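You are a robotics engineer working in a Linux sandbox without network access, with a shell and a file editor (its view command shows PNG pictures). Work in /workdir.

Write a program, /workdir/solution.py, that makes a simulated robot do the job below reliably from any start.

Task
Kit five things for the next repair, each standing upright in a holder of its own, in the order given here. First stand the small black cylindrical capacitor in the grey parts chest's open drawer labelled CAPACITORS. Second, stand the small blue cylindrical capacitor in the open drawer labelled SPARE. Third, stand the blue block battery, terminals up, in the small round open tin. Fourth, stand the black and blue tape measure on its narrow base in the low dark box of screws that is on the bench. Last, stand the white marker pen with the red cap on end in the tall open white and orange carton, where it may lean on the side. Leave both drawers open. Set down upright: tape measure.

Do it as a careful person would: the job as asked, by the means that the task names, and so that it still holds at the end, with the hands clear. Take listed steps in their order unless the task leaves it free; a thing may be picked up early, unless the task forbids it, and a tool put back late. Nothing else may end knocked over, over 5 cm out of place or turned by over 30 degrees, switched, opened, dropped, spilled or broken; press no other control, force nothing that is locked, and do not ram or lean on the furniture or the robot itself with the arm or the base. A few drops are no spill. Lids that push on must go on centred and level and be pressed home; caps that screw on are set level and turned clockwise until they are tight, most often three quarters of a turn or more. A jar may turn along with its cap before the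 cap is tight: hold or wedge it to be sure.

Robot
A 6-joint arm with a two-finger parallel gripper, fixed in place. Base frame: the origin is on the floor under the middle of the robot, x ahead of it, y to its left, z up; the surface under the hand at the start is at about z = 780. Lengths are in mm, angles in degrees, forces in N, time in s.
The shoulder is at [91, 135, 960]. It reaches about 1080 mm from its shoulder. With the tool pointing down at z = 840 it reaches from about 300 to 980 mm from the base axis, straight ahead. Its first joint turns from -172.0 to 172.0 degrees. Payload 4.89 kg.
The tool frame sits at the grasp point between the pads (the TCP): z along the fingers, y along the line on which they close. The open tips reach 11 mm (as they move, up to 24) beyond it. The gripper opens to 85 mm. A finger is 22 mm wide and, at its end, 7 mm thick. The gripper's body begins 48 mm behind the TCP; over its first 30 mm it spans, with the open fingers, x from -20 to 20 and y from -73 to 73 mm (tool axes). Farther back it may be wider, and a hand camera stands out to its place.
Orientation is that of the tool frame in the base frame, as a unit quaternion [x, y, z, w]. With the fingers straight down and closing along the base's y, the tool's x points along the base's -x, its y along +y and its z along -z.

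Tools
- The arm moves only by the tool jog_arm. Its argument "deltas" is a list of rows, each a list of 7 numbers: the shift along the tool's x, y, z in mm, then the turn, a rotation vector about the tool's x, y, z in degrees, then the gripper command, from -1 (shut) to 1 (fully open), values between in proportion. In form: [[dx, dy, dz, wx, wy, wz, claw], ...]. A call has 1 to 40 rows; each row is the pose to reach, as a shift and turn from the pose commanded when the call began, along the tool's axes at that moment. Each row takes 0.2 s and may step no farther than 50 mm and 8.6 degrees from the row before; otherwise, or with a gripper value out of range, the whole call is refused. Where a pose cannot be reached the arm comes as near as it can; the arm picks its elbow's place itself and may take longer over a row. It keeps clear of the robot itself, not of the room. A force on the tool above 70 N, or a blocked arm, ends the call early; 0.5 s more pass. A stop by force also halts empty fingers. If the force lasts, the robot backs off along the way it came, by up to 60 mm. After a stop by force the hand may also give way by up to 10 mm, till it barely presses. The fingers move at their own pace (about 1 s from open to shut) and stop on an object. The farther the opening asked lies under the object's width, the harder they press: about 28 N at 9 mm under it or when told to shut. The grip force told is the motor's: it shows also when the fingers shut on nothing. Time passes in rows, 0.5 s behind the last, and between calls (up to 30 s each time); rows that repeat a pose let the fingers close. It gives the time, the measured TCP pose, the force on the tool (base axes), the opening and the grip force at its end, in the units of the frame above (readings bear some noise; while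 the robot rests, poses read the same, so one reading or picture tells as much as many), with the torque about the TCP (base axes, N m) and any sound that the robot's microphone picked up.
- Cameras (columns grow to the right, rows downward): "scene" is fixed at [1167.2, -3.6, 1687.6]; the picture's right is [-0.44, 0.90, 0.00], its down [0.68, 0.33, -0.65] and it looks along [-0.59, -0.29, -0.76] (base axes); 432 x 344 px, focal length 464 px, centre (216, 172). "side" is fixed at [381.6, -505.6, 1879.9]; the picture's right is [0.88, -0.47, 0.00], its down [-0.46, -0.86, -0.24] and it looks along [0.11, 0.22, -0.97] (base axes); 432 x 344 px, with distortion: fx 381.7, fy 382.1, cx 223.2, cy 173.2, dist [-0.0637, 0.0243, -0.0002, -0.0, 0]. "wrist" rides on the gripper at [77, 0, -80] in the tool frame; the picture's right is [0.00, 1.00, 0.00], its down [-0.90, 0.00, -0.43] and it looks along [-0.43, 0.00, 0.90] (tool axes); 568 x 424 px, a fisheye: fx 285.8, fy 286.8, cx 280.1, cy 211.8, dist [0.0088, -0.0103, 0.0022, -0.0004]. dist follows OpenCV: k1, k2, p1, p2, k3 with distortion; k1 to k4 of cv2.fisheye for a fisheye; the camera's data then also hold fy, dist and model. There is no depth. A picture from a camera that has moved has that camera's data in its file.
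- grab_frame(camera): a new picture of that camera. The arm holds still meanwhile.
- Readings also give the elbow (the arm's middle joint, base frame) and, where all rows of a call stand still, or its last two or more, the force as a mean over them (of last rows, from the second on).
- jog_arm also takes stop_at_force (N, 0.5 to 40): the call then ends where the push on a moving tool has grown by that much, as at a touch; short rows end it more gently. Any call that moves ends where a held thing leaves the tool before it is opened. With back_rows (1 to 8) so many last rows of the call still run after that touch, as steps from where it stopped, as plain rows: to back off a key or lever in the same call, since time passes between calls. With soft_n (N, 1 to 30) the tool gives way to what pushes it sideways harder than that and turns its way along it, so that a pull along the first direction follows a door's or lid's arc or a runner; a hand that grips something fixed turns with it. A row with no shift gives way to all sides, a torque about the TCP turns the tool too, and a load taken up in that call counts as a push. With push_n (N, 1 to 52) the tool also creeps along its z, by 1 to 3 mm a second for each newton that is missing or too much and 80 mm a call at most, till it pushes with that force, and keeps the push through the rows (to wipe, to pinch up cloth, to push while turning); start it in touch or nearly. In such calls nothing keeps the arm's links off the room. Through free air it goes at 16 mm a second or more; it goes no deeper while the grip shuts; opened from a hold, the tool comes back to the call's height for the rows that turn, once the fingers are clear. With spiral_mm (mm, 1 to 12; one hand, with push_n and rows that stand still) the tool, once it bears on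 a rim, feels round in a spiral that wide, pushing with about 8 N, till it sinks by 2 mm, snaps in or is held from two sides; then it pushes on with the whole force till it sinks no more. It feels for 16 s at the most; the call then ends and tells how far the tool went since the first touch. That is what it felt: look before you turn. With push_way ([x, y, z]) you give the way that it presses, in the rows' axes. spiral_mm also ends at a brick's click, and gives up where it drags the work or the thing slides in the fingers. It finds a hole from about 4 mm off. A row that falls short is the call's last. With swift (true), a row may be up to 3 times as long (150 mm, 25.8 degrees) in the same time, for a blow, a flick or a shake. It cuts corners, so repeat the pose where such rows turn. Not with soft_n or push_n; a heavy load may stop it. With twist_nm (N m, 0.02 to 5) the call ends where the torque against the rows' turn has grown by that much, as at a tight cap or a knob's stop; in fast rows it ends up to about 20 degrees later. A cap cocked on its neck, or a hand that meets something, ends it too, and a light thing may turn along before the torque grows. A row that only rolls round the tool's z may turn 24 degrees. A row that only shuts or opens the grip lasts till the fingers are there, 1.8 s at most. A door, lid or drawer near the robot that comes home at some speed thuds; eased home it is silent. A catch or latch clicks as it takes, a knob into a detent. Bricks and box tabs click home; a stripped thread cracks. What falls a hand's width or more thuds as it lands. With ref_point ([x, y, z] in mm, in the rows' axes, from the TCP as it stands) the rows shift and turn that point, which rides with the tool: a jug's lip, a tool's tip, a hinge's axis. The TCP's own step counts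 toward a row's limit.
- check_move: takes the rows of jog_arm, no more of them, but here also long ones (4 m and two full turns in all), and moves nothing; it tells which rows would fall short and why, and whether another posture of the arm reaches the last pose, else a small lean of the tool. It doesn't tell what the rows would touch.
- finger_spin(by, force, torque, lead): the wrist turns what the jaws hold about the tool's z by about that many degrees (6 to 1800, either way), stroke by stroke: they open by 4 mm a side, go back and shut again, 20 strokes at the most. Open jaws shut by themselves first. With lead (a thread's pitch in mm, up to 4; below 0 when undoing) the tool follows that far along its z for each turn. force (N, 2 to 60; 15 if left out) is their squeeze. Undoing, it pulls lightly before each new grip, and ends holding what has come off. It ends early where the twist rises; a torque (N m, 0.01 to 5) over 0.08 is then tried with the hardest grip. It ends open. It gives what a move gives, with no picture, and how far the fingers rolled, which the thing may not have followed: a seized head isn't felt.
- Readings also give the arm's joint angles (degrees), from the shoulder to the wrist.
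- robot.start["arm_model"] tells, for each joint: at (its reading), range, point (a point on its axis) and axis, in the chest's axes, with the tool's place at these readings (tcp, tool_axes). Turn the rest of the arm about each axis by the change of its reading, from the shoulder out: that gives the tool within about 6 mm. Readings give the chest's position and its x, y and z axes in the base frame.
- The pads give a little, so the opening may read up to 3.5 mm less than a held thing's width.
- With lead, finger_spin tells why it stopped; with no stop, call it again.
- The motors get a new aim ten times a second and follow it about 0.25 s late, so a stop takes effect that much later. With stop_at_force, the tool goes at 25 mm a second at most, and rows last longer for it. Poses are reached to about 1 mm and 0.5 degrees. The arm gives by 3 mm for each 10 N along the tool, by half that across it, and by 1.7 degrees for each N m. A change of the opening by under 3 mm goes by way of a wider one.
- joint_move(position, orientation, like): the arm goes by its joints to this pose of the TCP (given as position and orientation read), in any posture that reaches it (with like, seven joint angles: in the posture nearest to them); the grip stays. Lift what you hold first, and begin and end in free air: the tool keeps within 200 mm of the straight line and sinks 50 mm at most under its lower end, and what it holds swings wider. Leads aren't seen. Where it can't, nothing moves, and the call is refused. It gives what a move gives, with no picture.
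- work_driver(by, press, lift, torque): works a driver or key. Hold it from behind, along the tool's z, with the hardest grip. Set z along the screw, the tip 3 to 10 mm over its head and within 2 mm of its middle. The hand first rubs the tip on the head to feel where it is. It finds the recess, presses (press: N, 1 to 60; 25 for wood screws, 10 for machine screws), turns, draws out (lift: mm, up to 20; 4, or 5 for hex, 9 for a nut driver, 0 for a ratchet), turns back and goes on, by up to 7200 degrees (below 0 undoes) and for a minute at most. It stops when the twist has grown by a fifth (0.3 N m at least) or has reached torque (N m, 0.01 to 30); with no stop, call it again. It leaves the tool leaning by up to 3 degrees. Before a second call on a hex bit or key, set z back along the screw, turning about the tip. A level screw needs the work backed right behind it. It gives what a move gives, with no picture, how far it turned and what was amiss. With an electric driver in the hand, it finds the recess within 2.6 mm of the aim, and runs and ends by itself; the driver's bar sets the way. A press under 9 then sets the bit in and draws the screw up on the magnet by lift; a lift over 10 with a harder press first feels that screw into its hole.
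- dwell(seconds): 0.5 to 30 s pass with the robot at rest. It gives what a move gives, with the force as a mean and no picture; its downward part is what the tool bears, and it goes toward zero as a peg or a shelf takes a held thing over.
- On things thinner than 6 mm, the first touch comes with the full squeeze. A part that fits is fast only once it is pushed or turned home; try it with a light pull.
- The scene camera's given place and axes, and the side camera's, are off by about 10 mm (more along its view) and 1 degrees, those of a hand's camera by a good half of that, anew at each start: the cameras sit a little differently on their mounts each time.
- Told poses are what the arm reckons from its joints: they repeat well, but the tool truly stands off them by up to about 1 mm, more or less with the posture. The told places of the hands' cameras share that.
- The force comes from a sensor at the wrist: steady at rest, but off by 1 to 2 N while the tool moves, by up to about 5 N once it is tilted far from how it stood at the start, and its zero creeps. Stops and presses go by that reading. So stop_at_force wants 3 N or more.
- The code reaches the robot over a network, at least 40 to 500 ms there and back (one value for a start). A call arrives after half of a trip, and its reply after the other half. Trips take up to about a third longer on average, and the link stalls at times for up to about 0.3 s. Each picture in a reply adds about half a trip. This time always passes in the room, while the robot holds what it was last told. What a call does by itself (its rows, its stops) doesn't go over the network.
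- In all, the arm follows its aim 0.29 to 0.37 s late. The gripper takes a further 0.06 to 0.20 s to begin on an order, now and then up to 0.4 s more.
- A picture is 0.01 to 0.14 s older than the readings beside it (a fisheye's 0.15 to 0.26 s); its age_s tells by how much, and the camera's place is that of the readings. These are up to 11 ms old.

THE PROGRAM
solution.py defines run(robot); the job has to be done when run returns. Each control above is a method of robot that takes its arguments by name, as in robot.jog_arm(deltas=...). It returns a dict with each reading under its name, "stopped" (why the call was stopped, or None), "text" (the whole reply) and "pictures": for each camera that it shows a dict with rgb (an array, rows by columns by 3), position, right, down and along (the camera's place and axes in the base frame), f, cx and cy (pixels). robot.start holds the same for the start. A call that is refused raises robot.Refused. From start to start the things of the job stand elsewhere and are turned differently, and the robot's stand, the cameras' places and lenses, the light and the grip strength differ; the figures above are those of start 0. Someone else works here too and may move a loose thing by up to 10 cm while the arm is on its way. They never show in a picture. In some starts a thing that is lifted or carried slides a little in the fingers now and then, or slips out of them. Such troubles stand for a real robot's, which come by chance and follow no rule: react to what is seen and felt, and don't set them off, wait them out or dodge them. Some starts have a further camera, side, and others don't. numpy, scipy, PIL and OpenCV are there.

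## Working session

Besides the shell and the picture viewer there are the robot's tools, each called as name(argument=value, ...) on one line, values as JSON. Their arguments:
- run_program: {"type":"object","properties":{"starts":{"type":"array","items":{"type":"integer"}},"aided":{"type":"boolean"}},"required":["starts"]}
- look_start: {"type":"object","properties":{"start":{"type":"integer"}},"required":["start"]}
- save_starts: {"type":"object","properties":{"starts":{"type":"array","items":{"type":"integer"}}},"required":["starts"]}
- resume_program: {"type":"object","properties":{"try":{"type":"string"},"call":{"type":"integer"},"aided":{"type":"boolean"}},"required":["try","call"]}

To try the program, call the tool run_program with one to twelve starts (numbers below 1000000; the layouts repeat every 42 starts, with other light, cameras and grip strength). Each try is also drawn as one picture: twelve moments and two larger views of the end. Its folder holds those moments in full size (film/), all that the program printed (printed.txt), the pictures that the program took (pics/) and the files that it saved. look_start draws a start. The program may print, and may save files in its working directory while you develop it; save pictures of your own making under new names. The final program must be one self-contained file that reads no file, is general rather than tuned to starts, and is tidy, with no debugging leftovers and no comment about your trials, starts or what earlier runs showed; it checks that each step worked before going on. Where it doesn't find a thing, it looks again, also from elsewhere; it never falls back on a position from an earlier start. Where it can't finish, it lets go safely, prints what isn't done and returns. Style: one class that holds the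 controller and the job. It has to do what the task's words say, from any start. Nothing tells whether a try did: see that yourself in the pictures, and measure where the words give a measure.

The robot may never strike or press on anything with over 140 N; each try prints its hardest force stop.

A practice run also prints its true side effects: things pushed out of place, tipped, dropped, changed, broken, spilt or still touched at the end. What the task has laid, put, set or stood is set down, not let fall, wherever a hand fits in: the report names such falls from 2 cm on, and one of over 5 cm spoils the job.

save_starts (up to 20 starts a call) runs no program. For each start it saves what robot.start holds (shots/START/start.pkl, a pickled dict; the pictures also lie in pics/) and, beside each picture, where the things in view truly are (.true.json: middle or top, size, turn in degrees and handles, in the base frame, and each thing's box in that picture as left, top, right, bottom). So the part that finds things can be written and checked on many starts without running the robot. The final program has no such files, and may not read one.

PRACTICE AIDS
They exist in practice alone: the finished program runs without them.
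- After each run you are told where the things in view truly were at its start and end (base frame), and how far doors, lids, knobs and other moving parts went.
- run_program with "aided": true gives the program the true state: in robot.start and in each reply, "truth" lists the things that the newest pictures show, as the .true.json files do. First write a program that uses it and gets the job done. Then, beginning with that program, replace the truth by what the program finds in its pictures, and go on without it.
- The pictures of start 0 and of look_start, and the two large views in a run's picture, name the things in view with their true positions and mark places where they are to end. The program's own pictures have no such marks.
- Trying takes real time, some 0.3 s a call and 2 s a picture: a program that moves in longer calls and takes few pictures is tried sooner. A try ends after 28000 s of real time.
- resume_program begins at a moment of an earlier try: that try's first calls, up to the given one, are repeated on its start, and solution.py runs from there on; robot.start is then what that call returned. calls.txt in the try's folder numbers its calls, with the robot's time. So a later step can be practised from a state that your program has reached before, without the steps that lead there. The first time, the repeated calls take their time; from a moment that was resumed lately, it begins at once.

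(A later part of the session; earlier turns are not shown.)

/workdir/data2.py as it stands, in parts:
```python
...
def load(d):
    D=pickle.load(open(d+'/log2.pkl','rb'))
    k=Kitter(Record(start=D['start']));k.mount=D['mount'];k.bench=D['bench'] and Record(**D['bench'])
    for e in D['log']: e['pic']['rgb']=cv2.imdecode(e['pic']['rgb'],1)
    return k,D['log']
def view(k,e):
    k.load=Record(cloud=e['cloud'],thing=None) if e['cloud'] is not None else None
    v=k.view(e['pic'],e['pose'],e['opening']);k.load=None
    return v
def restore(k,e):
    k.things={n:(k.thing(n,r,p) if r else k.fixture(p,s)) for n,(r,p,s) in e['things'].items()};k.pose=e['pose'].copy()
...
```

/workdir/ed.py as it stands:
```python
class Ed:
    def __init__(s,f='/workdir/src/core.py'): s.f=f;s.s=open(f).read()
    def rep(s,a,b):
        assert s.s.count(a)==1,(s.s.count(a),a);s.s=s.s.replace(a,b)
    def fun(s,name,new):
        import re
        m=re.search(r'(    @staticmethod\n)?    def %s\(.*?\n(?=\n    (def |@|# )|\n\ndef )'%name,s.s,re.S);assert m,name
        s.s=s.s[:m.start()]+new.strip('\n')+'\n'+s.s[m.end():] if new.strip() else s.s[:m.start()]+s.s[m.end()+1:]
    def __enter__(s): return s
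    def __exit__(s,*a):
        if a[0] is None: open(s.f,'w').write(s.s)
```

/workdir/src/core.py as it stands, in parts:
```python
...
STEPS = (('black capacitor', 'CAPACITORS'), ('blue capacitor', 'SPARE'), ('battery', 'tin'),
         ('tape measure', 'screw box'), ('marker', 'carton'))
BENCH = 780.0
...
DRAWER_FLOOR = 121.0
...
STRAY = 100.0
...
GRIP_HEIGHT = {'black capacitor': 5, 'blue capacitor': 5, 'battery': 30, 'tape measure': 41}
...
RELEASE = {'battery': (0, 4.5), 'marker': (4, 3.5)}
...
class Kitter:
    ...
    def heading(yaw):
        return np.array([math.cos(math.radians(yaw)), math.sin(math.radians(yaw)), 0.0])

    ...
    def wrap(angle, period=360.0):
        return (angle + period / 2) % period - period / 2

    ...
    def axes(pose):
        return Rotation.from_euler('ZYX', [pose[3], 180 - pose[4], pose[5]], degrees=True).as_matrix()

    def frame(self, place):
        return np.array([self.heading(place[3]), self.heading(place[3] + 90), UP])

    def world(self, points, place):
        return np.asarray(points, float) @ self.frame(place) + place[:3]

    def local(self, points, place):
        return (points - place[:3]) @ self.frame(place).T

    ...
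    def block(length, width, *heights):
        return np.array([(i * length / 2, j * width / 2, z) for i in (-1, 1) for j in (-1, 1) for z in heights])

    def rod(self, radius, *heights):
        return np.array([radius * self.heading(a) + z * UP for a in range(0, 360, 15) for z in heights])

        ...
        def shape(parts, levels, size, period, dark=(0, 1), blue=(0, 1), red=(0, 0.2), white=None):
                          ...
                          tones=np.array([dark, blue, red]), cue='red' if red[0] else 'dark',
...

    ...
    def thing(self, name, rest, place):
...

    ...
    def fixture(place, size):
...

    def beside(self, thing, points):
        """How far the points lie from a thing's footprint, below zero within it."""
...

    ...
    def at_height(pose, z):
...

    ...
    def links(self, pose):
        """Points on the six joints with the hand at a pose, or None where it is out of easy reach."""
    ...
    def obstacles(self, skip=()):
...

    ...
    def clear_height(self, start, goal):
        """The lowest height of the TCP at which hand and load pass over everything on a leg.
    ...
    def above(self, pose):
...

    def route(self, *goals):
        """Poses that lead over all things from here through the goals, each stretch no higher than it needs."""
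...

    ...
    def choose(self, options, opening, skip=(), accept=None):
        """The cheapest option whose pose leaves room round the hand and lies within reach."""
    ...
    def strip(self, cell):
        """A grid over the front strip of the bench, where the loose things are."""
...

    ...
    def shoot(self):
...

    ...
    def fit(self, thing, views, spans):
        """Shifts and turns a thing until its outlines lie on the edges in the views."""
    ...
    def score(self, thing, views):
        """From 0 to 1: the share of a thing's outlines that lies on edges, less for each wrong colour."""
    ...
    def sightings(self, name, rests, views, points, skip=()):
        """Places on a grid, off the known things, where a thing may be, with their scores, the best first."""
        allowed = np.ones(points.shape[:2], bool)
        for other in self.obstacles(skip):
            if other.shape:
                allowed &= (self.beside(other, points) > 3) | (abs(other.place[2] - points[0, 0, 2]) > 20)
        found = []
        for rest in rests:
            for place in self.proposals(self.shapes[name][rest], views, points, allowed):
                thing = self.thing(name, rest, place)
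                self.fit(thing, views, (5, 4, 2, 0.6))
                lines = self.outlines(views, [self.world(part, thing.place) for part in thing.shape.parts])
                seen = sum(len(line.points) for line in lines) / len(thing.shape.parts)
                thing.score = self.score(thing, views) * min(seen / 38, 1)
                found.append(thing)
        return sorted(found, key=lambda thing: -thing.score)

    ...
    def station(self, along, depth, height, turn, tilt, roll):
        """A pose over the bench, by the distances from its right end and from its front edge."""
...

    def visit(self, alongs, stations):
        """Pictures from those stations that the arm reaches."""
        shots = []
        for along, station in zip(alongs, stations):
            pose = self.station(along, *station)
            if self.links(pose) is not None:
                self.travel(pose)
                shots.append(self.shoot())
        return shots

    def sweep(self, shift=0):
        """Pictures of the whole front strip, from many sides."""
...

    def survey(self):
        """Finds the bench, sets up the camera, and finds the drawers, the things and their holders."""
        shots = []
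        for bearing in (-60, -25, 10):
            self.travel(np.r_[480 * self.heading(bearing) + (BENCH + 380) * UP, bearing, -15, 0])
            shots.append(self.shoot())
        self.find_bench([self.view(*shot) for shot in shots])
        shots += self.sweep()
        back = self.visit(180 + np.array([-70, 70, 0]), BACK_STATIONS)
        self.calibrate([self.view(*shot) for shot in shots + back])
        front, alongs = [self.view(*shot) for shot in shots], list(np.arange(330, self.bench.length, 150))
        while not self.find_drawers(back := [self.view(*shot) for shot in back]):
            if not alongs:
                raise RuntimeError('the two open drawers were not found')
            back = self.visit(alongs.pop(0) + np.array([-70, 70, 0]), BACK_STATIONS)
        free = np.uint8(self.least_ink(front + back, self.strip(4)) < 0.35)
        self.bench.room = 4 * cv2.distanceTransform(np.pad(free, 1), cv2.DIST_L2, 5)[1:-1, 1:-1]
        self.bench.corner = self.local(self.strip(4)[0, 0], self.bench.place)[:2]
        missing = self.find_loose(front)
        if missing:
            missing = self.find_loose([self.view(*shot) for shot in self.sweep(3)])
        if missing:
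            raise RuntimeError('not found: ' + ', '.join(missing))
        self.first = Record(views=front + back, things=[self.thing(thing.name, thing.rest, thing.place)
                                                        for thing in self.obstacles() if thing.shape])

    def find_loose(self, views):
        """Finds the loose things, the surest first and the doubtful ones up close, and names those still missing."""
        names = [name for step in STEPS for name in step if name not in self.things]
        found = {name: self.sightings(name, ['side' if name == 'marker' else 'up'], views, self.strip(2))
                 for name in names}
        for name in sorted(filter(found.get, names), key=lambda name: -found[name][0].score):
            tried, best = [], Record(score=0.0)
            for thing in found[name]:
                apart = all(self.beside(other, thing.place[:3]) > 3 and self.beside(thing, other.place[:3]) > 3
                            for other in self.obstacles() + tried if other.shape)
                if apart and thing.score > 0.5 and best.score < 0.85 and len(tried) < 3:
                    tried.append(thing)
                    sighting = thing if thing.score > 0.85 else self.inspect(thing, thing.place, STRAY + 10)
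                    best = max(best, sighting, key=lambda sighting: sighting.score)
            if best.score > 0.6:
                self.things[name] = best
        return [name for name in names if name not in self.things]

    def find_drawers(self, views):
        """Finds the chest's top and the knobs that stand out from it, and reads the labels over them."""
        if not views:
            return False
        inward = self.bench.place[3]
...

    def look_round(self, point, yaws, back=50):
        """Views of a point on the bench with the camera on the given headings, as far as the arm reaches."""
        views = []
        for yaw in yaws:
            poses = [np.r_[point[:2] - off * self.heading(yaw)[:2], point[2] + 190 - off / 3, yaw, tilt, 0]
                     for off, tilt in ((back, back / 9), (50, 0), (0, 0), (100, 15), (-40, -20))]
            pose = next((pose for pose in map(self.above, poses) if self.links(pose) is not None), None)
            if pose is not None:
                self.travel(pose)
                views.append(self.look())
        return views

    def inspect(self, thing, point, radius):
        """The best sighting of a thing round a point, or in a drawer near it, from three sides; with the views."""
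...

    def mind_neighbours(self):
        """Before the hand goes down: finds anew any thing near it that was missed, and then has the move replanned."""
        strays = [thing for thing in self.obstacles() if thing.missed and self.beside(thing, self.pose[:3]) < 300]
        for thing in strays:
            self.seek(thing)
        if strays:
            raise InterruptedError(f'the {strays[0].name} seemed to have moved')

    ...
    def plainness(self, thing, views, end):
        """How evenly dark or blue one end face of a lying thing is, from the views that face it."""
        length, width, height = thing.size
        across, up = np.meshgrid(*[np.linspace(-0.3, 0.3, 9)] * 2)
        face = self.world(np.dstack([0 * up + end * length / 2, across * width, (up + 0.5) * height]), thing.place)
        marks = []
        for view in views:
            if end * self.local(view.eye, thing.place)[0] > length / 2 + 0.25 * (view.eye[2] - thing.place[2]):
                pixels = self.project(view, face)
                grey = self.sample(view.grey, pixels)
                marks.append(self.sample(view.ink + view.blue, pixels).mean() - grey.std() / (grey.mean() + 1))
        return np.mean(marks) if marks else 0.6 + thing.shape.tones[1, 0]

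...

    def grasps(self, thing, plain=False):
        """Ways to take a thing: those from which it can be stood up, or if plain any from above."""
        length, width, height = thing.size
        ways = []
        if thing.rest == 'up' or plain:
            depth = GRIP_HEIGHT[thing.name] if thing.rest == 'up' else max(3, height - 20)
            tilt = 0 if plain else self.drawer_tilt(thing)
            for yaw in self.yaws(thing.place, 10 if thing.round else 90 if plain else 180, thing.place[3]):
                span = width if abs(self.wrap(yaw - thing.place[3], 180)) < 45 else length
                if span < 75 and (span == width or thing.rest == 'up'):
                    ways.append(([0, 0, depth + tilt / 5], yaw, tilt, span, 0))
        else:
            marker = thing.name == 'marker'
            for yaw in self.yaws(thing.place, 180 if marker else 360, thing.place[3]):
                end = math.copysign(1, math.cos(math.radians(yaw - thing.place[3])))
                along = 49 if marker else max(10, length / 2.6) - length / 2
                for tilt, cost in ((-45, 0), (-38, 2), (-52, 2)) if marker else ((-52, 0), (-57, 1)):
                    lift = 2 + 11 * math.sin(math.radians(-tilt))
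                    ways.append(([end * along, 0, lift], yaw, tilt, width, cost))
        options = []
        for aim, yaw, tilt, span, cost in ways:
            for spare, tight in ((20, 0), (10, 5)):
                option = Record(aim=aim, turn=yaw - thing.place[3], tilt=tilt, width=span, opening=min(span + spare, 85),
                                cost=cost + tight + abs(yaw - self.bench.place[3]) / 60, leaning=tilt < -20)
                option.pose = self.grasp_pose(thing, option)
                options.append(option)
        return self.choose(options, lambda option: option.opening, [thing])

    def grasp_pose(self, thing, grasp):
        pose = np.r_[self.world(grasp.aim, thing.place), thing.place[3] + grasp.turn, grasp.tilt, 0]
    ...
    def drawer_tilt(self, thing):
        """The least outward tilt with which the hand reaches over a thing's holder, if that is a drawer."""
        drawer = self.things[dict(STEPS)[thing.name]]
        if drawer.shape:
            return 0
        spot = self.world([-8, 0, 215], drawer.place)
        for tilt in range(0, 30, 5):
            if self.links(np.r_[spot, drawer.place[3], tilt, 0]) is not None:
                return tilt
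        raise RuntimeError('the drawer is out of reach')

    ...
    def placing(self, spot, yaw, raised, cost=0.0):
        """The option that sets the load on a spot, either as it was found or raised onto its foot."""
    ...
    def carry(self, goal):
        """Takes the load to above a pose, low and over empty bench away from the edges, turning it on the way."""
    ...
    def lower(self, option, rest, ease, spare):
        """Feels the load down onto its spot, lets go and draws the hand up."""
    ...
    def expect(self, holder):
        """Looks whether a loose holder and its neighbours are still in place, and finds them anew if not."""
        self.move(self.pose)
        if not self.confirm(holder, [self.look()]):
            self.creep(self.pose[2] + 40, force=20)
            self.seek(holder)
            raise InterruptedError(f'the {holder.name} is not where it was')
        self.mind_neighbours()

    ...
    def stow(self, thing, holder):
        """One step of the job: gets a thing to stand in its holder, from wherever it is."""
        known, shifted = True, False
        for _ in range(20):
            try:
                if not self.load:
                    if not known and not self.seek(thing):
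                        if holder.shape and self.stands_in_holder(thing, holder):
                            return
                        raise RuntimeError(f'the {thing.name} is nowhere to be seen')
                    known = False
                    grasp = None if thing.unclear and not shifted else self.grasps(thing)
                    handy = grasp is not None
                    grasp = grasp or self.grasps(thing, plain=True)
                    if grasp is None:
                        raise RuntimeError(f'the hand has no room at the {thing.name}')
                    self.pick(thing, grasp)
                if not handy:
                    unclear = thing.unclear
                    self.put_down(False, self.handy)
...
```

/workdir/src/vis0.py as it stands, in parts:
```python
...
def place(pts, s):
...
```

View /workdir/v/b.png

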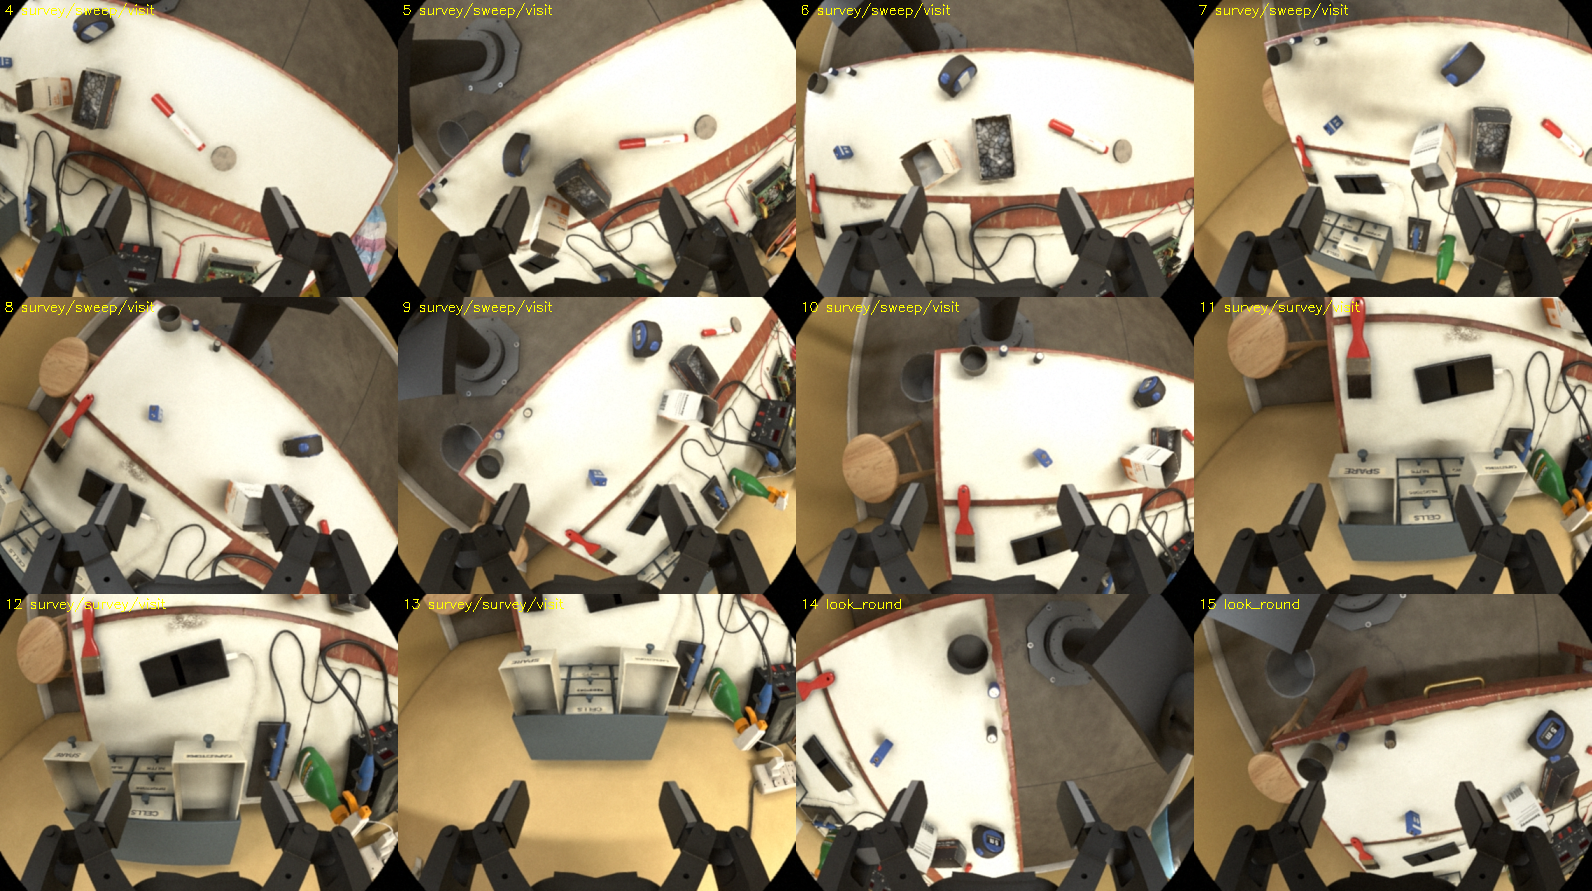

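View /workdir/v/a.png

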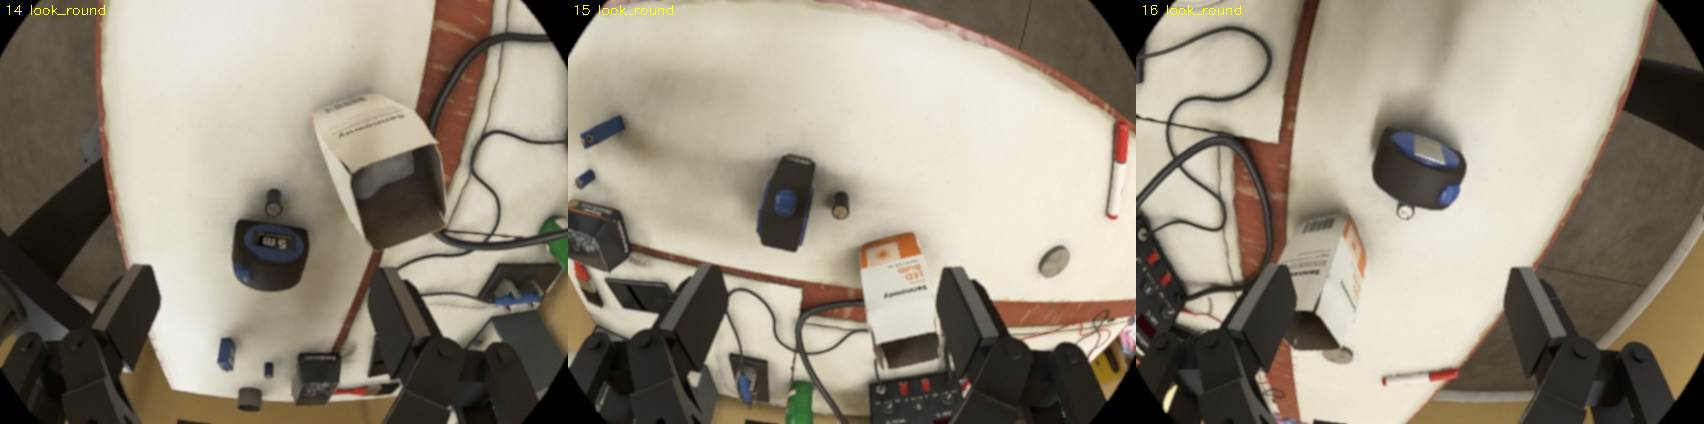

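```bash
cd /workdir && cat > t22.py <<'E'
from data2 import *
k,L=load('runs/018_start18')
restore(k,L[18]); th=k.things['black capacitor']; dr=k.things['CAPACITORS']
for h in (200,215,225,235,245,255,270):
    print(h,[int(k.links(np.r_[k.world([-8,0,h],dr.place),dr.place[3],t,0]) is not None) for t in range(0,30,5)])
g=k.grasps(th); k.pose=g.pose.copy()
length,width,height=th.size
body=np.linspace(k.block(0,width,0,height)-[length/2,0,0],k.block(0,width,0,height)+[length/2,0,0],2).reshape(-1,3)
pts=(k.world([[0,0,0],[0,0,0],*body],th.place)-k.pose[:3])@k.axes(k.pose)
k.load=Record(thing=th,grasp=g,width=16,underside=pts[0],foot=pts[1],cloud=np.unique(pts[2:],axis=0),misses=0)
k.pose[2]+=25
o=k.placing(k.world([-8,0,DRAWER_FLOOR],dr.place),dr.place[3],False)
print(o.pose,k.above(o.pose)[2]-BENCH)
for p in k.route(k.pose+[100,100,0,0,0,0],o.pose): print(p,k.links(p) is not None)
k,L=load('runs/018_start24')
V=[view(k,e) for e in L[1:11]]
t=k.thing('blue capacitor','up',[274,-295,780,0]);k.fit(t,V,(3,1));print(t.place,k.score(t,V),[round(k.score(t,[v]),2) for v in V])
print(k.local(t.place[:3],k.bench.place),k.bench.place,k.bench.length)
for s in k.sightings('blue capacitor',['up'],V,k.strip(2)): print(s.place,'%.2f'%s.score)
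E
python3 t22.py; ls shots | head -50; cat ov.py
```

```text
200 [1, 1, 1, 1, 1, 1]
215 [1, 1, 1, 1, 1, 1]
225 [0, 1, 1, 1, 1, 1]
235 [0, 1, 1, 1, 1, 1]
245 [0, 1, 1, 1, 1, 1]
255 [0, 1, 1, 1, 1, 1]
270 [0, 1, 1, 1, 1, 1]
[ 722.91 -567.5   930.45  -44.7     0.      0.  ] 185.78731491859855
[ 313.04 -446.19  879.45  -56.      0.      0.  ] True
[ 413.04 -346.19  879.45  -56.      0.      0.  ] True
[ 516.33 -419.96  915.    -52.23    0.      0.  ] True
[ 619.62 -493.73 1002.45  -48.47    0.      0.  ] True
[ 722.91 -567.5  1002.45  -44.7     0.      0.  ] False
[ 273.25 -296.5   780.      0.  ] 0.6425080895423889 [np.float64(0.02), np.float64(0.84), np.float64(0.67), 0.0, np.float64(0.61), np.float64(0.52), np.float64(0.66), np.float64(0.52), np.float64(0.74), np.float64(0.4)]
[-163.33 -372.12    0.  ] [ 654.39 -155.49  780.    -46.  ] 1005.799192244805
[ 453.43 -384.78  780.    -46.  ] 0.67
[ 452.27 -386.43  780.    -46.  ] 0.66
[ 465.46 -387.21  780.    -46.  ] 0.66
[ 465.18 -387.23  780.    -46.  ] 0.65
[533.23 -79.75 780.   -46.  ] 0.63
[ 327.48 -258.81  780.    -46.  ] 0.57
[ 554.38 -135.86  780.    -46.  ] 0.54
[ 770.16 -302.51  780.    -46.  ] 0.51
[ 537.53 -137.1   780.    -46.  ] 0.50
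[ 921.18 -153.49  780.    -46.  ] 0.45
[ 629.42 -143.36  780.    -46.  ] 0.43
[ 621.08 -438.95  780.    -46.  ] 0.41
[ 663.67 -103.39  780.    -46.  ] 0.40
[ 243.05 -335.5   780.    -46.  ] 0.34
[ 260.42 -363.7   780.    -46.  ] 0.33
[ 267.66 -355.18  780.    -46.  ] 0.32
0
1
10
11
12
13
14
15
16
17
18
19
2
20
21
22
23
24
25
26
27
28
29
3
30
31
32
33
34
35
36
37
38
39
4
5
6
7
8
9
# overlay of a thing (truth-placed) on logged pictures:  ov.py run name scale half idx...
from data2 import *
def truth_thing(k,e,name,rest='up'):
    x=e['true'][name]; c=x['centre']
    return k.thing(name,rest,[c[0],c[1],780,x.get('yaw',0)])
def tile(k,e,t,half=70,scale=3,draw=True,v=None):
    v=v or view(k,e)
    c=k.project(v,t.place[:3]+[0,0,t.size[2]/2])
    im=cv2.copyMakeBorder(e['pic']['rgb'][...,::-1],300,300,300,300,0)
    x0,y0=int(c[0])-half,int(c[1])-half
    x0=min(max(x0,-300),568+300-2*half);y0=min(max(y0,-300),424+300-2*half)
    im=cv2.resize(im[y0+300:y0+300+2*half,x0+300:x0+300+2*half],None,fx=scale,fy=scale,interpolation=cv2.INTER_CUBIC)
    if draw:
        for l in k.outlines([v],[k.world(p,t.place) for p in t.shape.parts]):
            for p in l.pixels: cv2.circle(im,tuple(np.int32((p-[x0,y0]+.5)*scale)),1,(0,255,0),-1)
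    return im
def save(ims,cols):
    while len(ims)%cols: ims.append(ims[0]*0)
    cv2.imwrite('/workdir/v/a.png',np.vstack([np.hstack(ims[i:i+cols]) for i in range(0,len(ims),cols)]))
if __name__=='__main__':
    k,L=load(sys.argv[1]);name=sys.argv[2];ims=[]
    for a in sys.argv[5:]:
        e=L[int(a)];t=truth_thing(k,e,name);print(a,e['tag'],'%.2f'%k.score(t,[view(k,e)]))
        ims.append(tile(k,e,t,int(sys.argv[4]),float(sys.argv[3])))
    save(ims,3)
```

```bash
cd /workdir && cat moved.py; ls shots/30 shots/30/pics; python3 - <<'E'
import json
d=json.load(open('/workdir/shots/30/pics/000_scene.true.json')) if __import__('os').path.exists('/workdir/shots/30/pics/000_scene.true.json') else None
print(json.dumps(d)[:2500])
E
python3 moved.py runs/01[0-8]_* 2>&1 | cut -c1-170 | tail -50
```

```text
# when did things truly move?
from data2 import *
for d in sys.argv[1:]:
    D=pickle.load(open(d+'/log2.pkl','rb'));last={}
    for i,e in enumerate(D['log']):
        for n,x in e['true'].items():
            c=np.array(x.get('centre',x.get('top')))
            if n in last and n!=e['current'] and np.linalg.norm(c-last[n][0])>4: print(d[-9:],'pic',i,'t%.0f'%e['t'],n,last[n][0],'->',c,last[n][1],x.get('yaw'),'during',e['current'],e['tag'])
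            last[n]=(c,x.get('yaw'))
shots/30:
pics
start.pkl

shots/30/pics:
000_scene.json
000_scene.png
000_scene.true.json
000_side.json
000_side.png
000_side.true.json
000_wrist.json
000_wrist.png
000_wrist.true.json
{"time_s": 0.0, "things": [{"name": "capacitor", "centre": [390.0, -213.0, 798.0], "size": [16.0, 16.0, 36.0], "yaw": -85.0, "tilt": 0, "foot_top_z": [780.0, 816.0], "box": [226, 142, 231, 150]}, {"name": "capacitors drawer", "top": [658.0, -572.0, 900.0], "size": [76.0, 96.0], "yaw": -135.0}, {"name": "capacitor", "centre": [369.0, -157.0, 798.0], "size": [16.0, 16.0, 36.0], "yaw": -20.0, "tilt": 0, "foot_top_z": [780.0, 816.0], "box": [241, 150, 247, 159]}, {"name": "spare drawer", "top": [523.0, -707.0, 900.0], "size": [76.0, 96.0], "yaw": -135.0}, {"name": "block battery", "centre": [547.0, -55.0, 804.0], "size": [26.0, 18.0, 48.0], "yaw": 30.0, "tilt": 0, "foot_top_z": [780.0, 828.0], "box": [212, 196, 221, 211]}, {"name": "small tin", "centre": [349.0, -291.0, 799.0], "size": [48.0, 48.0, 38.0], "yaw": 48.0, "tilt": 0, "foot_top_z": [780.0, 818.0], "box": [218, 115, 232, 133]}, {"name": "tape measure", "centre": [478.0, -158.0, 813.0], "size": [72.0, 32.0, 67.0], "yaw": -46.0, "tilt": 1, "foot_top_z": [780.0, 847.0], "box": [204, 156, 228, 178]}, {"name": "box of wood screws", "centre": [233.0, -320.0, 806.0], "size": [112.0, 72.0, 52.0], "yaw": -124.0, "tilt": 0, "foot_top_z": [780.0, 832.0], "box": [237, 87, 258, 120]}, {"name": "marker pen", "centre": [764.0, 89.0, 789.0], "size": [135.0, 20.0, 18.0], "yaw": -125.0, "tilt": 0, "foot_top_z": [780.0, 798.0], "box": [175, 261, 185, 314]}, {"name": "light bulb box", "centre": [658.0, -71.0, 839.0], "size": [62.0, 62.0, 118.0], "yaw": 141.0, "tilt": 0, "foot_top_z": [780.0, 898.0], "box": [168, 194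, 194, 232]}, {"name": "wooden stand", "centre": [1775.0, 626.0, 415.0], "size": [520.0, 140.0, 830.0], "yaw": -76.0, "tilt": 0, "foot_top_z": [0.0, 830.0]}, {"name": "charging plug", "centre": [581.0, -436.0, 784.0], "size": [11.0, 6.0, 26.0], "yaw": 150.0, "tilt": 90, "foot_top_z": [781.0, 788.0]}, {"name": "mobile phone", "centre": [541.0, -505.0, 784.0], "size": [70.0, 9.0, 145.0], "yaw": 150.0, "tilt": 90, "foot_top_z": [780.0, 789.0], "box": [135, 97, 156, 129]}]}
10_start6 pic 32 t281 carton [810. -77. 839.] -> [820. -48. 839.] 160.0 160.0 during marker look_round
Traceback (most recent call last):
  File "/workdir/moved.py", line 4, in <module>
    D=pickle.load(open(d+'/log2.pkl','rb'));last={}
                  ~~~~^^^^^^^^^^^^^^^^^^^^
FileNotFoundError: [Errno 2] No such file or directory: 'runs/011_start6/log2.pkl'
```

```bash
cd /workdir && grep -v '^$' runs/018_start23/printed.txt | grep -n -A22 "^PICK marker side" | head -60 | cut -c1-200
```

```text
242:PICK marker side [563.3 -68.8 807.4 -37.4   0.    0. ] 38.0 gap 104.9
243-    t323.8 travel move [563.4 -68.9 949.6 -37.6   0.1  -0. ] off [ 0.1 -0.1  0.8] F [0.0, -0.5, 0.7] w 38.4  
244-  PIC 35 pick
245-  WATCH marker 0.95
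246-  SEE marker 1 side [564. -70. -37.] 1.00 | side [571. -62. 312.] 0.67 | side [609. -66. 230.] 0.01
247-  BEST marker side [564. -70. -37.] 1.00 old 0.94
248-  CONFIRM marker True 1.00 by [ 1.4 -1.4  0.3] ERR [1.7 0.8] -0.1 tilt 0
249-    t326.4 pick move [565.  -70.2 949.7 -37.    0.1  -0. ] off [0.3 0.1 0. ] F [-0.3, -0.7, 1.0] w 38.4  
250-    t331.3 pick creep [565.  -70.  857.6 -36.9   0.2   0. ] off [-0.   0.2  0.1] F [-0.2, -0.3, 1.8] w 38.4  
251-    t333.0 pick move [565.  -69.9 857.6 -36.9   0.2   0. ] off [-0.1  0.1  0. ] F [-0.3, -0.7, 2.1] w 38.4  
252-  PIC 36 pick
253-  WATCH marker 0.91
254-  SEE marker 1 side [566. -71. -37.] 0.92 | side [576. -59. 308.] 0.53 | side [545. -45. 137.] 0.00
255-  BEST marker side [566. -71. -37.] 0.92 old 0.88
256-  CONFIRM marker True 0.92 by [ 0.9 -0.2 -0.1] ERR [2.6 0.5] -0.2 tilt 0
257-    t335.8 pick move [565.7 -70.5 857.6 -37.3  -0.2   0. ] off [ 0.1 -0.1  0. ] F [-0.6, -0.1, 1.2] w 38.4  
258-    t339.1 pick creep [566.  -70.4 807.4 -37.4  -0.2  -0. ] off [ 0.4  0.1 -0.1] F [-0.1, -0.5, 1.5] w 38.4  
259-    t341.4 pick set_grip [566.2 -70.3 807.3 -37.4  -0.2  -0. ] off [ 0.1  0.1 -0.1] F [-0.4, -0.6, 1.2] w 0.0  
260-    t343.8 pick set_grip [566.2 -70.3 807.2 -37.4  -0.2  -0. ] off [ 0.1  0.1 -0. ] F [-0.1, -0.5, 1.1] w 38.0  
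261-Trying again: the fingers did not close on the marker.
262-    t346.1 stow creep [566.  -70.1 837.2 -37.4  -0.2  -0. ] off [-0.2  0.2 -0. ] F [-0.4, -0.3, 0.5] w 38.0  
263-    t351.2 travel move [ 588.7  -26.5  953.4 -117.9    5.5    0.1] off [-0.3 -0.2  0. ] F [-0.1, -0.6, 0.8] w 85.2  
264-  PIC 37 look_round
--
275:PICK marker side [ 585.  -190.3  807.   -43.   -45.     0. ] 38.0 gap 21.9
276-    t368.6 travel move [ 585.  -190.5  950.6  -42.7  -45.    -0.2] off [ 0.  -0.2  0.1] F [-0.9, 0.1, 1.8] w 38.4  
277-  PIC 40 pick
278-  WATCH marker 0.87
279-  SEE marker 1 side [ 536. -146.  -43.] 0.88 | side [ 521. -131.  -44.] 0.21 | side [ 535. -186.   46.] 0.00
280-  BEST marker side [ 536. -146.  -43.] 0.88 old 0.00
281-  CONFIRM marker True 0.87 by [-0.4 -0.6  0. ] ERR [ 0.1 -0.8] 1.0 tilt 108
282-    t371.2 pick move [ 584.8 -190.8  950.7  -43.1  -44.9    0.1] off [0.2 0.2 0.1] F [-0.8, 0.0, 1.4] w 38.4  
283-    t376.1 pick creep [ 584.8 -190.8  857.3  -43.2  -44.9    0.2] off [ 0.  -0.   0.3] F [-0.8, -0.2, 1.3] w 38.4  
284-    t377.8 pick move [ 584.8 -190.8  857.5  -43.2  -44.9    0.2] off [ 0.  -0.1  0.1] F [-0.6, -0.6, 1.9] w 38.4  
285-  PIC 41 pick
286-  WATCH marker 0.80
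287-  SEE marker 1 side [ 535. -145.  -43.] 0.82 | side [ 550. -200.   45.] 0.03 | side [ 536. -186.   46.] 0.00
288-  BEST marker side [ 535. -145.  -43.] 0.82 old 0.00
289-  CONFIRM marker True 0.82 by [-0.8  0.8  0. ] ERR [-0.6 -0. ] 1.0 tilt 108
290-    t380.5 pick move [ 584.2 -190.2  857.5  -43.1  -44.9    0.1] off [-0.1  0.4  0. ] F [-0.4, -0.3, 1.5] w 38.4  
291-    t383.8 pick creep [ 584.2 -190.1  807.   -43.2  -44.9    0.2] off [ 0.1  0.  -0. ] F [-0.6, -0.2, 2.3] w 38.4  
292-    t386.0 pick set_grip [ 584.3 -190.1  807.   -43.2  -44.9    0.2] off [ 0.  0. -0.] F [-0.3, -0.4, 2.4] w 17.6  
293-    t388.3 pick move [ 584.2 -190.1  832.   -43.3  -45.1    0.2] off [-0.   0.1 -0. ] F [-0.7, -0.2, 0.1] w 17.6  
294-    t397.4 carry move [ 725.1 -163.6 1065.4   -3.6   45.    -0.1] off [-0.4  0.  -0.1] F [-1.0, 0.7, 1.0] w 17.6  
295-    t399.1 expect move [ 724.9 -163.7 1065.4   -3.6   45.1   -0.1] off [-0.3 -0.  -0. ] F [-0.9, 0.4, 1.5] w 17.6  
296-  PIC 42 expect
297-  WATCH carton 0.96
```

```bash
cd /workdir && cp src/core.py src/core_018.py && python3 - <<'E'
from ed import Ed
with Ed() as e:
    e.fun('travel','''
    def path(self, goal):
        """Poses that lead over all things straight to a pose, or to above it where that lies lower."""
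        z = self.clear_height(self.pose, goal)
        return [self.at_height(self.pose, z)] * int(z > self.pose[2]) + [self.at_height(goal, max(z, goal[2]))]

    def travel(self, goal):
        self.move(*self.path(goal))

    def peer(self, poses):
        """Goes to the first of some viewpoints that lies within reach, and tells whether it did."""
        for pose in poses:
            path = self.path(pose)
            if self.links(path[-1]) is not None:
                return self.send(self.eased(path))
        return False
''')
    e.fun('move','''
    def eased(self, goals, pace=1.0):
        """The rows' poses for straight legs through the goals, each begun and ended gently, and a rest."""
        poses = [self.pose]
        for goal in goals:
            start = poses[-1]
            way = np.array(goal, float) - start
            rows = max(np.linalg.norm(way[:3]) / 45 / pace, np.linalg.norm(way[3:]) / 7.5)
            steps = np.ones(1) if rows < 0.3 else np.r_[0.3, 0.7, np.ones(max(math.ceil(rows) - 2, 0)), 0.7, 0.3]
            poses += [start + share * way for share in np.cumsum(steps) / steps.sum()]
        return poses[1:] + poses[-1:] * 2

    def move(self, *goals, pace=1.0):
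        if not self.send(self.eased(goals, pace)):
            raise InterruptedError('the arm did not get there')
''')
    e.fun('visit','''
    def visit(self, alongs, stations):
        """Pictures from those stations that the arm reaches."""
        return [self.shoot() for along, station in zip(alongs, stations) if self.peer([self.station(along, *station)])]
''')
    e.fun('look_round','''
    def look_round(self, point, yaws, back=50):
        """Views of a point on the bench with the camera on the given headings, as far as the arm reaches."""
        stances = ((back, back / 9), (50, 0), (0, 0), (100, 15), (-40, -20), (170, 25))
        return [self.look() for yaw in yaws if self.peer(
            np.r_[point[:2] - off * self.heading(yaw)[:2], point[2] + 190 - min(off, 130) / 3, yaw, tilt, 0]
            for off, tilt in stances)]
''')
    e.rep('''            if other.shape:
                allowed &=''','''            if other.shape and not other.missed:
                allowed &=''')
    e.rep('''        missing = self.find_loose(front)
        if missing:
            missing = self.find_loose([self.view(*shot) for shot in self.sweep(3)])
        if missing:
            raise RuntimeError('not found: ' + ', '.join(missing))
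''','''        shifts = [3, 5]
        while missing := self.find_loose(front):
            if not shifts:
                raise RuntimeError('not found: ' + ', '.join(missing))
            front += [self.view(*shot) for shot in self.sweep(shifts.pop())]
''')
    e.fun('find_loose','''
    def find_loose(self, views):
        """Finds the loose things, the surest first and the doubtful ones up close, and names those still missing."""
        def search(name):
            return self.sightings(name, ['side' if name == 'marker' else 'up'], views, self.strip(2))

        def apart(thing, others):
            return all(self.beside(other, thing.place[:3]) > 3 and self.beside(thing, other.place[:3]) > 3
                       for other in others if other.shape)

        names = [name for step in STEPS for name in step if name not in self.things]
        for lead in sorted((lead for name in names for lead in search(name)[:1]), key=lambda lead: -lead.score):
            sure = lead.score > 0.85 and apart(lead, self.obstacles())
            tried, best = [], lead if sure else Record(score=0.0)
            for thing in [] if sure else search(lead.name):
                if best.score < 0.8 and len(tried) < 3 and thing.score > 0.4 and apart(thing, self.obstacles() + tried):
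                    tried.append(thing)
                    best = max(best, self.inspect(thing, thing.place, STRAY + 10), key=lambda sighting: sighting.score)
            if best.score > 0.6:
                self.things[best.name] = best
        return [name for name in names if name not in self.things]
''')
    e.fun('mind_neighbours','''
    def find_strays(self, point):
        """Finds anew the things near a point that were missed, and names them."""
        strays = [thing for thing in self.obstacles() if thing.missed and self.beside(thing, point[:3]) < 300]
        for thing in strays:
            self.seek(thing)
        return [thing.name for thing in strays]

    def mind_neighbours(self):
        """Before the hand goes down: has the move replanned if a thing near it was missed."""
        if strays := self.find_strays(self.pose):
            raise InterruptedError(f'the {strays[0]} seemed to have moved')
''')
    e.fun('grasps','''
    def grasps(self, thing, plain=False):
        """The best way to take a thing so that it can be stood up, or if plain just so that it can be shifted."""
        length, width, height = thing.size
        ways, leaning = [], thing.rest != 'up' and not plain
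        if leaning:
            marker = thing.name == 'marker'
            for yaw in self.yaws(thing.place, 180 if marker else 360, thing.place[3]):
                end = math.copysign(1, math.cos(math.radians(yaw - thing.place[3])))
                along = 49 if marker else max(10, length / 2.6) - length / 2
                for tilt, cost in ((-45, 0), (-38, 2), (-52, 2)) if marker else ((-52, 0), (-57, 1)):
                    lift = 2 + 11 * math.sin(math.radians(-tilt))
                    ways.append(([end * along, 0, lift], yaw, tilt, width, cost))
        else:
            depth = GRIP_HEIGHT[thing.name] if thing.rest == 'up' else max(3, height - 20)
            for tilt in (0, -15, 15, -30, 30) if plain else [self.drawer_tilt(thing)]:
                for yaw in self.yaws(thing.place, 10 if thing.round else 90 if plain else 180, thing.place[3]):
                    span = width if abs(self.wrap(yaw - thing.place[3], 180)) < 45 else length
                    if span < 75 and (span == width or thing.rest == 'up'):
                        ways.append(([0, 0, depth + abs(tilt) / 5], yaw, tilt, span, abs(tilt) / 6))
        options = []
        for aim, yaw, tilt, span, cost in ways:
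            for spare, tight in ((20, 0), (10, 5)):
                option = Record(aim=aim, turn=yaw - thing.place[3], tilt=tilt, width=span, leaning=leaning,
                                opening=min(span + spare, 85), cost=cost + tight + abs(yaw - self.bench.place[3]) / 60)
                option.pose = self.grasp_pose(thing, option)
                options.append(option)
        return self.choose(options, lambda option: option.opening, [thing])
''')
    e.rep("[-8, 0, 215]","[-8, 0, 250]")
    e.rep('''        length, width, height = thing.size
        body = np.linspace(self.block(0, width, 0, height) - [length / 2, 0, 0],
                           self.block(0, width, 0, height) + [length / 2, 0, 0], 2 + int(length / 20)).reshape(-1, 3)
        end = math.copysign(length / 2, -grasp.aim[0] if thing.name == 'marker' else -1)
        points = (self.world([[0, 0, 0], [end, 0, height / 2], *body], thing.place) - self.pose[:3]) @ self.axes(self.pose)
        points[:, 1] -= points[0, 1]
        self.load = Record(thing=thing, grasp=grasp, width=self.reading['opening'], underside=points[0], foot=points[1],
                           cloud=np.unique(points[2:], axis=0), misses=0)
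        self.move(self.at_height(self.pose, self.pose[2] + 25), pace=0.3)
''','''        self.load = self.held(thing, grasp, self.pose, self.reading['opening'])
        self.move(self.at_height(self.pose, self.pose[2] + 25), pace=0.3)

    def held(self, thing, grasp, pose, opening):
        """A thing as the load of the hand at a pose: its underside, its foot and points on it, in the tool frame."""
        length, width, height = thing.size
        body = [point + [x, 0, 0] for x in np.linspace(-length / 2, length / 2, 2 + int(length / 20))
                for point in self.block(0, width, 0, height)]
        end = math.copysign(length / 2, -grasp.aim[0] if thing.name == 'marker' else -1)
        points = (self.world([[0, 0, 0], [end, 0, height / 2], *body], thing.place) - pose[:3]) @ self.axes(pose)
        points[:, 1] -= points[0, 1]
        return Record(thing=thing, grasp=grasp, width=opening, underside=points[0], foot=points[1],
                      cloud=np.unique(points[2:], axis=0), misses=0)
''')
    e.fun('put_in','''
    def berth(self, holder):
        """The best option that stands the load in its holder."""
        if holder.shape:
            floor, skip = [0, 0, 2.5], [holder]
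            yaws = self.yaws(holder.place, holder.shape.period or 10, holder.place[3])
        else:
            floor, skip, yaws = [-8, 0, DRAWER_FLOOR], list(self.things.values()), [holder.place[3]]
        options = [self.placing(self.world(floor, holder.place), yaw, self.load.grasp.leaning) for yaw in yaws]
        return self.choose(options, lambda _: self.load.width + 6, skip)

    def put_in(self, holder):
        """Stands the load in its holder."""
        load, option = self.load, self.berth(holder)
        if option is None:
            raise RuntimeError('the hand has no room at the holder')
        self.carry(option.pose)
        if holder.shape:
            before = holder.place.copy()
            self.expect(holder)
            option = self.placing(self.world(self.local(option.spot, before), holder.place),
                                  option.pose[3] + holder.place[3] - before[3], load.grasp.leaning)
            if holder.size[2] > 100:
                self.move(self.at_height(option.pose, self.pose[2]))
                if self.creep(option.pose[2] + holder.size[2] - 25, 5, 5):
                    load.misses += 1
                    raise InterruptedError(f'the {load.thing.name} met the rim')
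                self.expect(holder)
        self.lower(option, 'up', *RELEASE.get(load.thing.name, (0, 7)))
''')
    e.rep('''        if not self.confirm(holder, [self.look()]):
            self.creep(''','''        if not self.confirm(holder, [self.look()]):
            holder.missed = True
            self.creep(''')
    e.rep('''                    known = False
                    grasp =''','''                    self.find_strays(thing.place)
                    known = False
                    grasp =''')
E
cat > sim.py <<'E'
# the planning alone, on true layouts with random shifts and falls
from data2 import *
import json,time,collections
K0,L0=load('runs/018_start28')
NAMES={'block battery':'battery','small tin':'tin','tape measure':'tape measure','box of wood screws':'screw box','marker pen':'marker','light bulb box':'carton'}
def layout(s):
    d=json.load(open(f'shots/{s}/pics/000_scene.true.json'))['things'];out={}
    caps=[x for x in d if x['name']=='capacitor']
    if len(caps)<2: return None
    out['black capacitor'],out['blue capacitor']=caps
    for x in d:
        if x['name'] in NAMES and x['centre'][2]<900: out[NAMES[x['name']]]=x
        if 'drawer' in x['name'] and 'top' in x: out[x['name'].split()[0].upper()]=x
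    return out if len(out)==10 else None
class Sim(Kitter):
    def __init__(s,start,lay):
        super().__init__(Record(start=start));s.events=[];s.far=0
        pts=np.array([x['centre'][:2] for x in lay.values() if 'centre' in x]);c=np.mean([lay[n]['top'][:2] for n in ('SPARE','CAPACITORS')],0)
        ref=np.array([661.5,-639.5]);b=K0.bench
        s.bench=Record(**vars(b));s.bench.place=b.place+np.r_[c-ref,0,0]
        room=np.zeros(b.room.shape,np.uint8);room[3:-3,3:-28]=1
        s.bench.room=4*cv2.distanceTransform(np.pad(room,1),cv2.DIST_L2,5)[1:-1,1:-1]
        for n,(r,p,z) in L0[-1]['things'].items():
            if not r: s.things[n]=s.fixture(p+np.r_[c-ref,0,0],z)
        if np.linalg.norm(s.things['SPARE'].place[:2]-lay['SPARE']['top'][:2])>20: print('swapped drawers')
        for n,x in lay.items():
            if 'centre' in x: s.things[n]=s.thing(n,'side' if n=='marker' else 'up',[*x['centre'][:2],780,x['yaw']])
        s.reading=dict(s.reading)
    def send(s,poses,**k):
        s.pose=np.array(poses[-1],float)
        if s.links(s.pose) is None: s.far+=1;s.events.append('FAR:'+sys._getframe(2).f_code.co_name+'/'+sys._getframe(3).f_code.co_name)
        return True
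    def look(s): return None
    def seek(s,t): t.missed=False;return True
    def confirm(s,t,v): return True
    def fit(s,*a): pass
    def stands_in_drawer(s,t): return True
    def stands_in_holder(s,t,h): s.things[h.name]=s.thing(h.name,'filled',h.place);return True
    def pick(s,t,g):
        s.events.append('%s/%s/%d'%(t.name[:4],t.rest,g.tilt));s.reading['opening']=g.width;super().pick(t,g)
    def creep(s,z,step=5,force=6):
        if step<2: s.pose=s.at_height(s.pose,z+8);return True
        s.pose=s.at_height(s.pose,z);return False
def gap(k,t):
    def rim(t): return k.world(k.rod(t.size[0]/2,0) if t.round else np.vstack([np.linspace(a,b,12) for a in k.block(*t.size[:2],0) for b in k.block(*t.size[:2],0)]),t.place)
    return min(min(k.beside(o,rim(t)).min(),k.beside(t,rim(o)).min()) for o in k.things.values() if o.shape and o is not t)
def trial(s,mode,seed):
    lay=layout(s)
    if not lay: return None
    k=Sim(pickle.load(open(f'shots/{s}/start.pkl','rb')),lay);rng=np.random.default_rng(seed*100+s);note=''
    loose=[n for st in STEPS for n in st if n not in ('SPARE','CAPACITORS')]
    while mode:
        n=rng.choice(loose if mode=='move' else [a for a,b in STEPS]);old=k.things[n]
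        rest=old.rest if mode=='move' else rng.choice([r for r,sh in k.shapes[n].items() if sh.levels])
        t=k.things[n]=k.thing(n,rest,old.place+np.r_[(rng.uniform(30,100) if mode=='move' else rng.uniform(0,300))*k.heading(rng.uniform(0,360)),0 if mode=='move' else rng.uniform(0,360)])
        d,a,_=k.local(t.place[:3],k.bench.place)
        if gap(k,t)>(10 if mode=='move' else 3) and abs(d)<165 and -k.bench.length/2+30<a<k.bench.length/2-150: note='%s %s gap %.0f r %.0f'%(n,rest,gap(k,t),np.linalg.norm(t.place[:2]));break
        k.things[n]=old
    if not mode: note='min gap %.0f'%min(gap(k,k.things[n]) for n in loose)
    try:
        for a,b in STEPS: k.stow(k.things[a],k.things[b]);del k.things[a]
        res='ok'
    except RuntimeError as e: res='FAIL '+str(e)
    return k,res,note
if __name__=='__main__':
    mode=sys.argv[1].strip('-');C=collections.Counter()
    for seed in range(*map(int,sys.argv[2].split('-'))):
        for s in range(40):
            r=trial(s,mode,seed)
            if not r: continue
            k,res,note=r;C[res]+=1
            if res!='ok' or k.far or not mode: print(seed,s,res,'|',note,'|',' '.join(k.events)[:150],flush=True)
    print(C)
E
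time python3 sim.py - 0-1
```

```text
0 0 ok | min gap 17 | blac/up/5 blue/up/5 batt/up/0 tape/up/0 mark/side/-45
0 1 ok | min gap 73 | blac/up/0 blue/up/0 batt/up/0 tape/up/0 mark/side/0 mark/side/-45
0 2 ok | min gap 47 | blac/up/5 blue/up/5 batt/up/0 tape/up/0 mark/side/-45
0 3 ok | min gap 25 | blac/up/0 blue/up/0 batt/up/0 tape/up/0 mark/side/0 mark/side/-45
0 4 ok | min gap 21 | blac/up/0 blue/up/0 batt/up/0 tape/up/0 mark/side/-45
0 5 ok | min gap 32 | blac/up/15 blue/up/15 batt/up/0 tape/up/0 mark/side/0 mark/side/-45
0 6 ok | min gap 36 | blac/up/5 blue/up/5 batt/up/0 tape/up/0 mark/side/-45
0 7 ok | min gap 17 | blac/up/0 blue/up/0 batt/up/0 tape/up/0 mark/side/-45
0 8 ok | min gap 27 | blac/up/5 blue/up/5 batt/up/0 batt/up/0 tape/up/0 mark/side/0 mark/side/-38
0 9 ok | min gap 32 | blac/up/5 blue/up/5 batt/up/0 tape/up/0 mark/side/-45
0 10 ok | min gap 17 | blac/up/5 blue/up/5 batt/up/0 tape/up/0 mark/side/0 mark/side/-45
0 11 ok | min gap 31 | blac/up/0 blue/up/0 batt/up/0 tape/up/0 mark/side/-45
0 12 ok | min gap 40 | blac/up/5 blue/up/5 batt/up/0 tape/up/0 mark/side/-45
0 13 ok | min gap 67 | blac/up/15 blue/up/15 batt/up/0 tape/up/0 mark/side/-45
0 14 ok | min gap 21 | blac/up/5 blue/up/5 batt/up/0 tape/up/0 mark/side/0 mark/side/-45
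0 15 ok | min gap 48 | blac/up/15 blue/up/15 batt/up/0 tape/up/0 mark/side/-45
0 16 ok | min gap 41 | blac/up/0 blue/up/0 batt/up/0 tape/up/0 mark/side/-45
0 17 ok | min gap 29 | blac/up/5 blue/up/5 batt/up/0 tape/up/0 mark/side/0 mark/side/-45
0 18 ok | min gap 24 | blac/up/5 blue/up/5 batt/up/0 tape/up/0 mark/side/-45
0 19 ok | min gap 28 | blac/up/0 blue/up/0 batt/up/0 tape/up/0 mark/side/-45
0 20 ok | min gap 28 | blac/up/5 blue/up/10 batt/up/0 tape/up/0 mark/side/-45
0 21 ok | min gap 27 | blac/up/5 blue/up/5 batt/up/0 tape/up/0 mark/side/-45 FAR:travel/pick FAR:pick/pick
0 22 ok | min gap 38 | blac/up/5 blue/up/5 batt/up/0 tape/up/0 mark/side/-45
0 23 ok | min gap 25 | blac/up/5 blue/up/10 batt/up/0 tape/up/0 mark/side/0 mark/side/-45
0 24 ok | min gap 23 | blac/up/5 blue/up/5 batt/up/0 tape/up/0 mark/side/0 mark/side/-38
0 25 ok | min gap 37 | blac/up/0 blue/up/0 batt/up/0 tape/up/0 mark/side/-45
0 26 ok | min gap 25 | blac/up/15 blue/up/20 batt/up/0 tape/up/0 mark/side/0 mark/side/-45
0 27 ok | min gap 33 | blac/up/5 blue/up/5 batt/up/0 tape/up/0 mark/side/-45
0 28 ok | min gap 22 | blac/up/5 blue/up/5 batt/up/0 tape/up/0 mark/side/-45
0 29 ok | min gap 21 | blac/up/5 blue/up/10 batt/up/0 tape/up/0 mark/side/0 mark/side/-45
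0 30 ok | min gap 31 | blac/up/0 blue/up/0 batt/up/0 tape/up/0 mark/side/-38
0 31 ok | min gap 67 | blac/up/0 blue/up/0 batt/up/0 tape/up/0 mark/side/-45
0 32 ok | min gap 31 | blac/up/15 blue/up/15 batt/up/0 tape/up/0 mark/side/0 mark/side/-45
0 33 ok | min gap 32 | blac/up/15 blue/up/15 batt/up/0 tape/up/0 mark/side/0 mark/side/-38
0 34 ok | min gap 25 | blac/up/0 blue/up/0 batt/up/0 tape/up/0 mark/side/-45
0 35 ok | min gap 32 | blac/up/5 blue/up/5 batt/up/0 tape/up/0 mark/side/0 mark/side/-38
0 36 ok | min gap 45 | blac/up/5 blue/up/5 batt/up/0 tape/up/0 mark/side/-45
0 37 ok | min gap 21 | blac/up/5 blue/up/5 batt/up/0 tape/up/0 mark/side/-38
0 38 ok | min gap 35 | blac/up/5 blue/up/5 batt/up/0 tape/up/0 mark/side/-45
0 39 ok | min gap 25 | blac/up/15 blue/up/15 batt/up/0 tape/up/0 mark/side/-45
Counter({'ok': 40})
real	0m35.575s
user	0m35.200s
sys	0m0.302s
```

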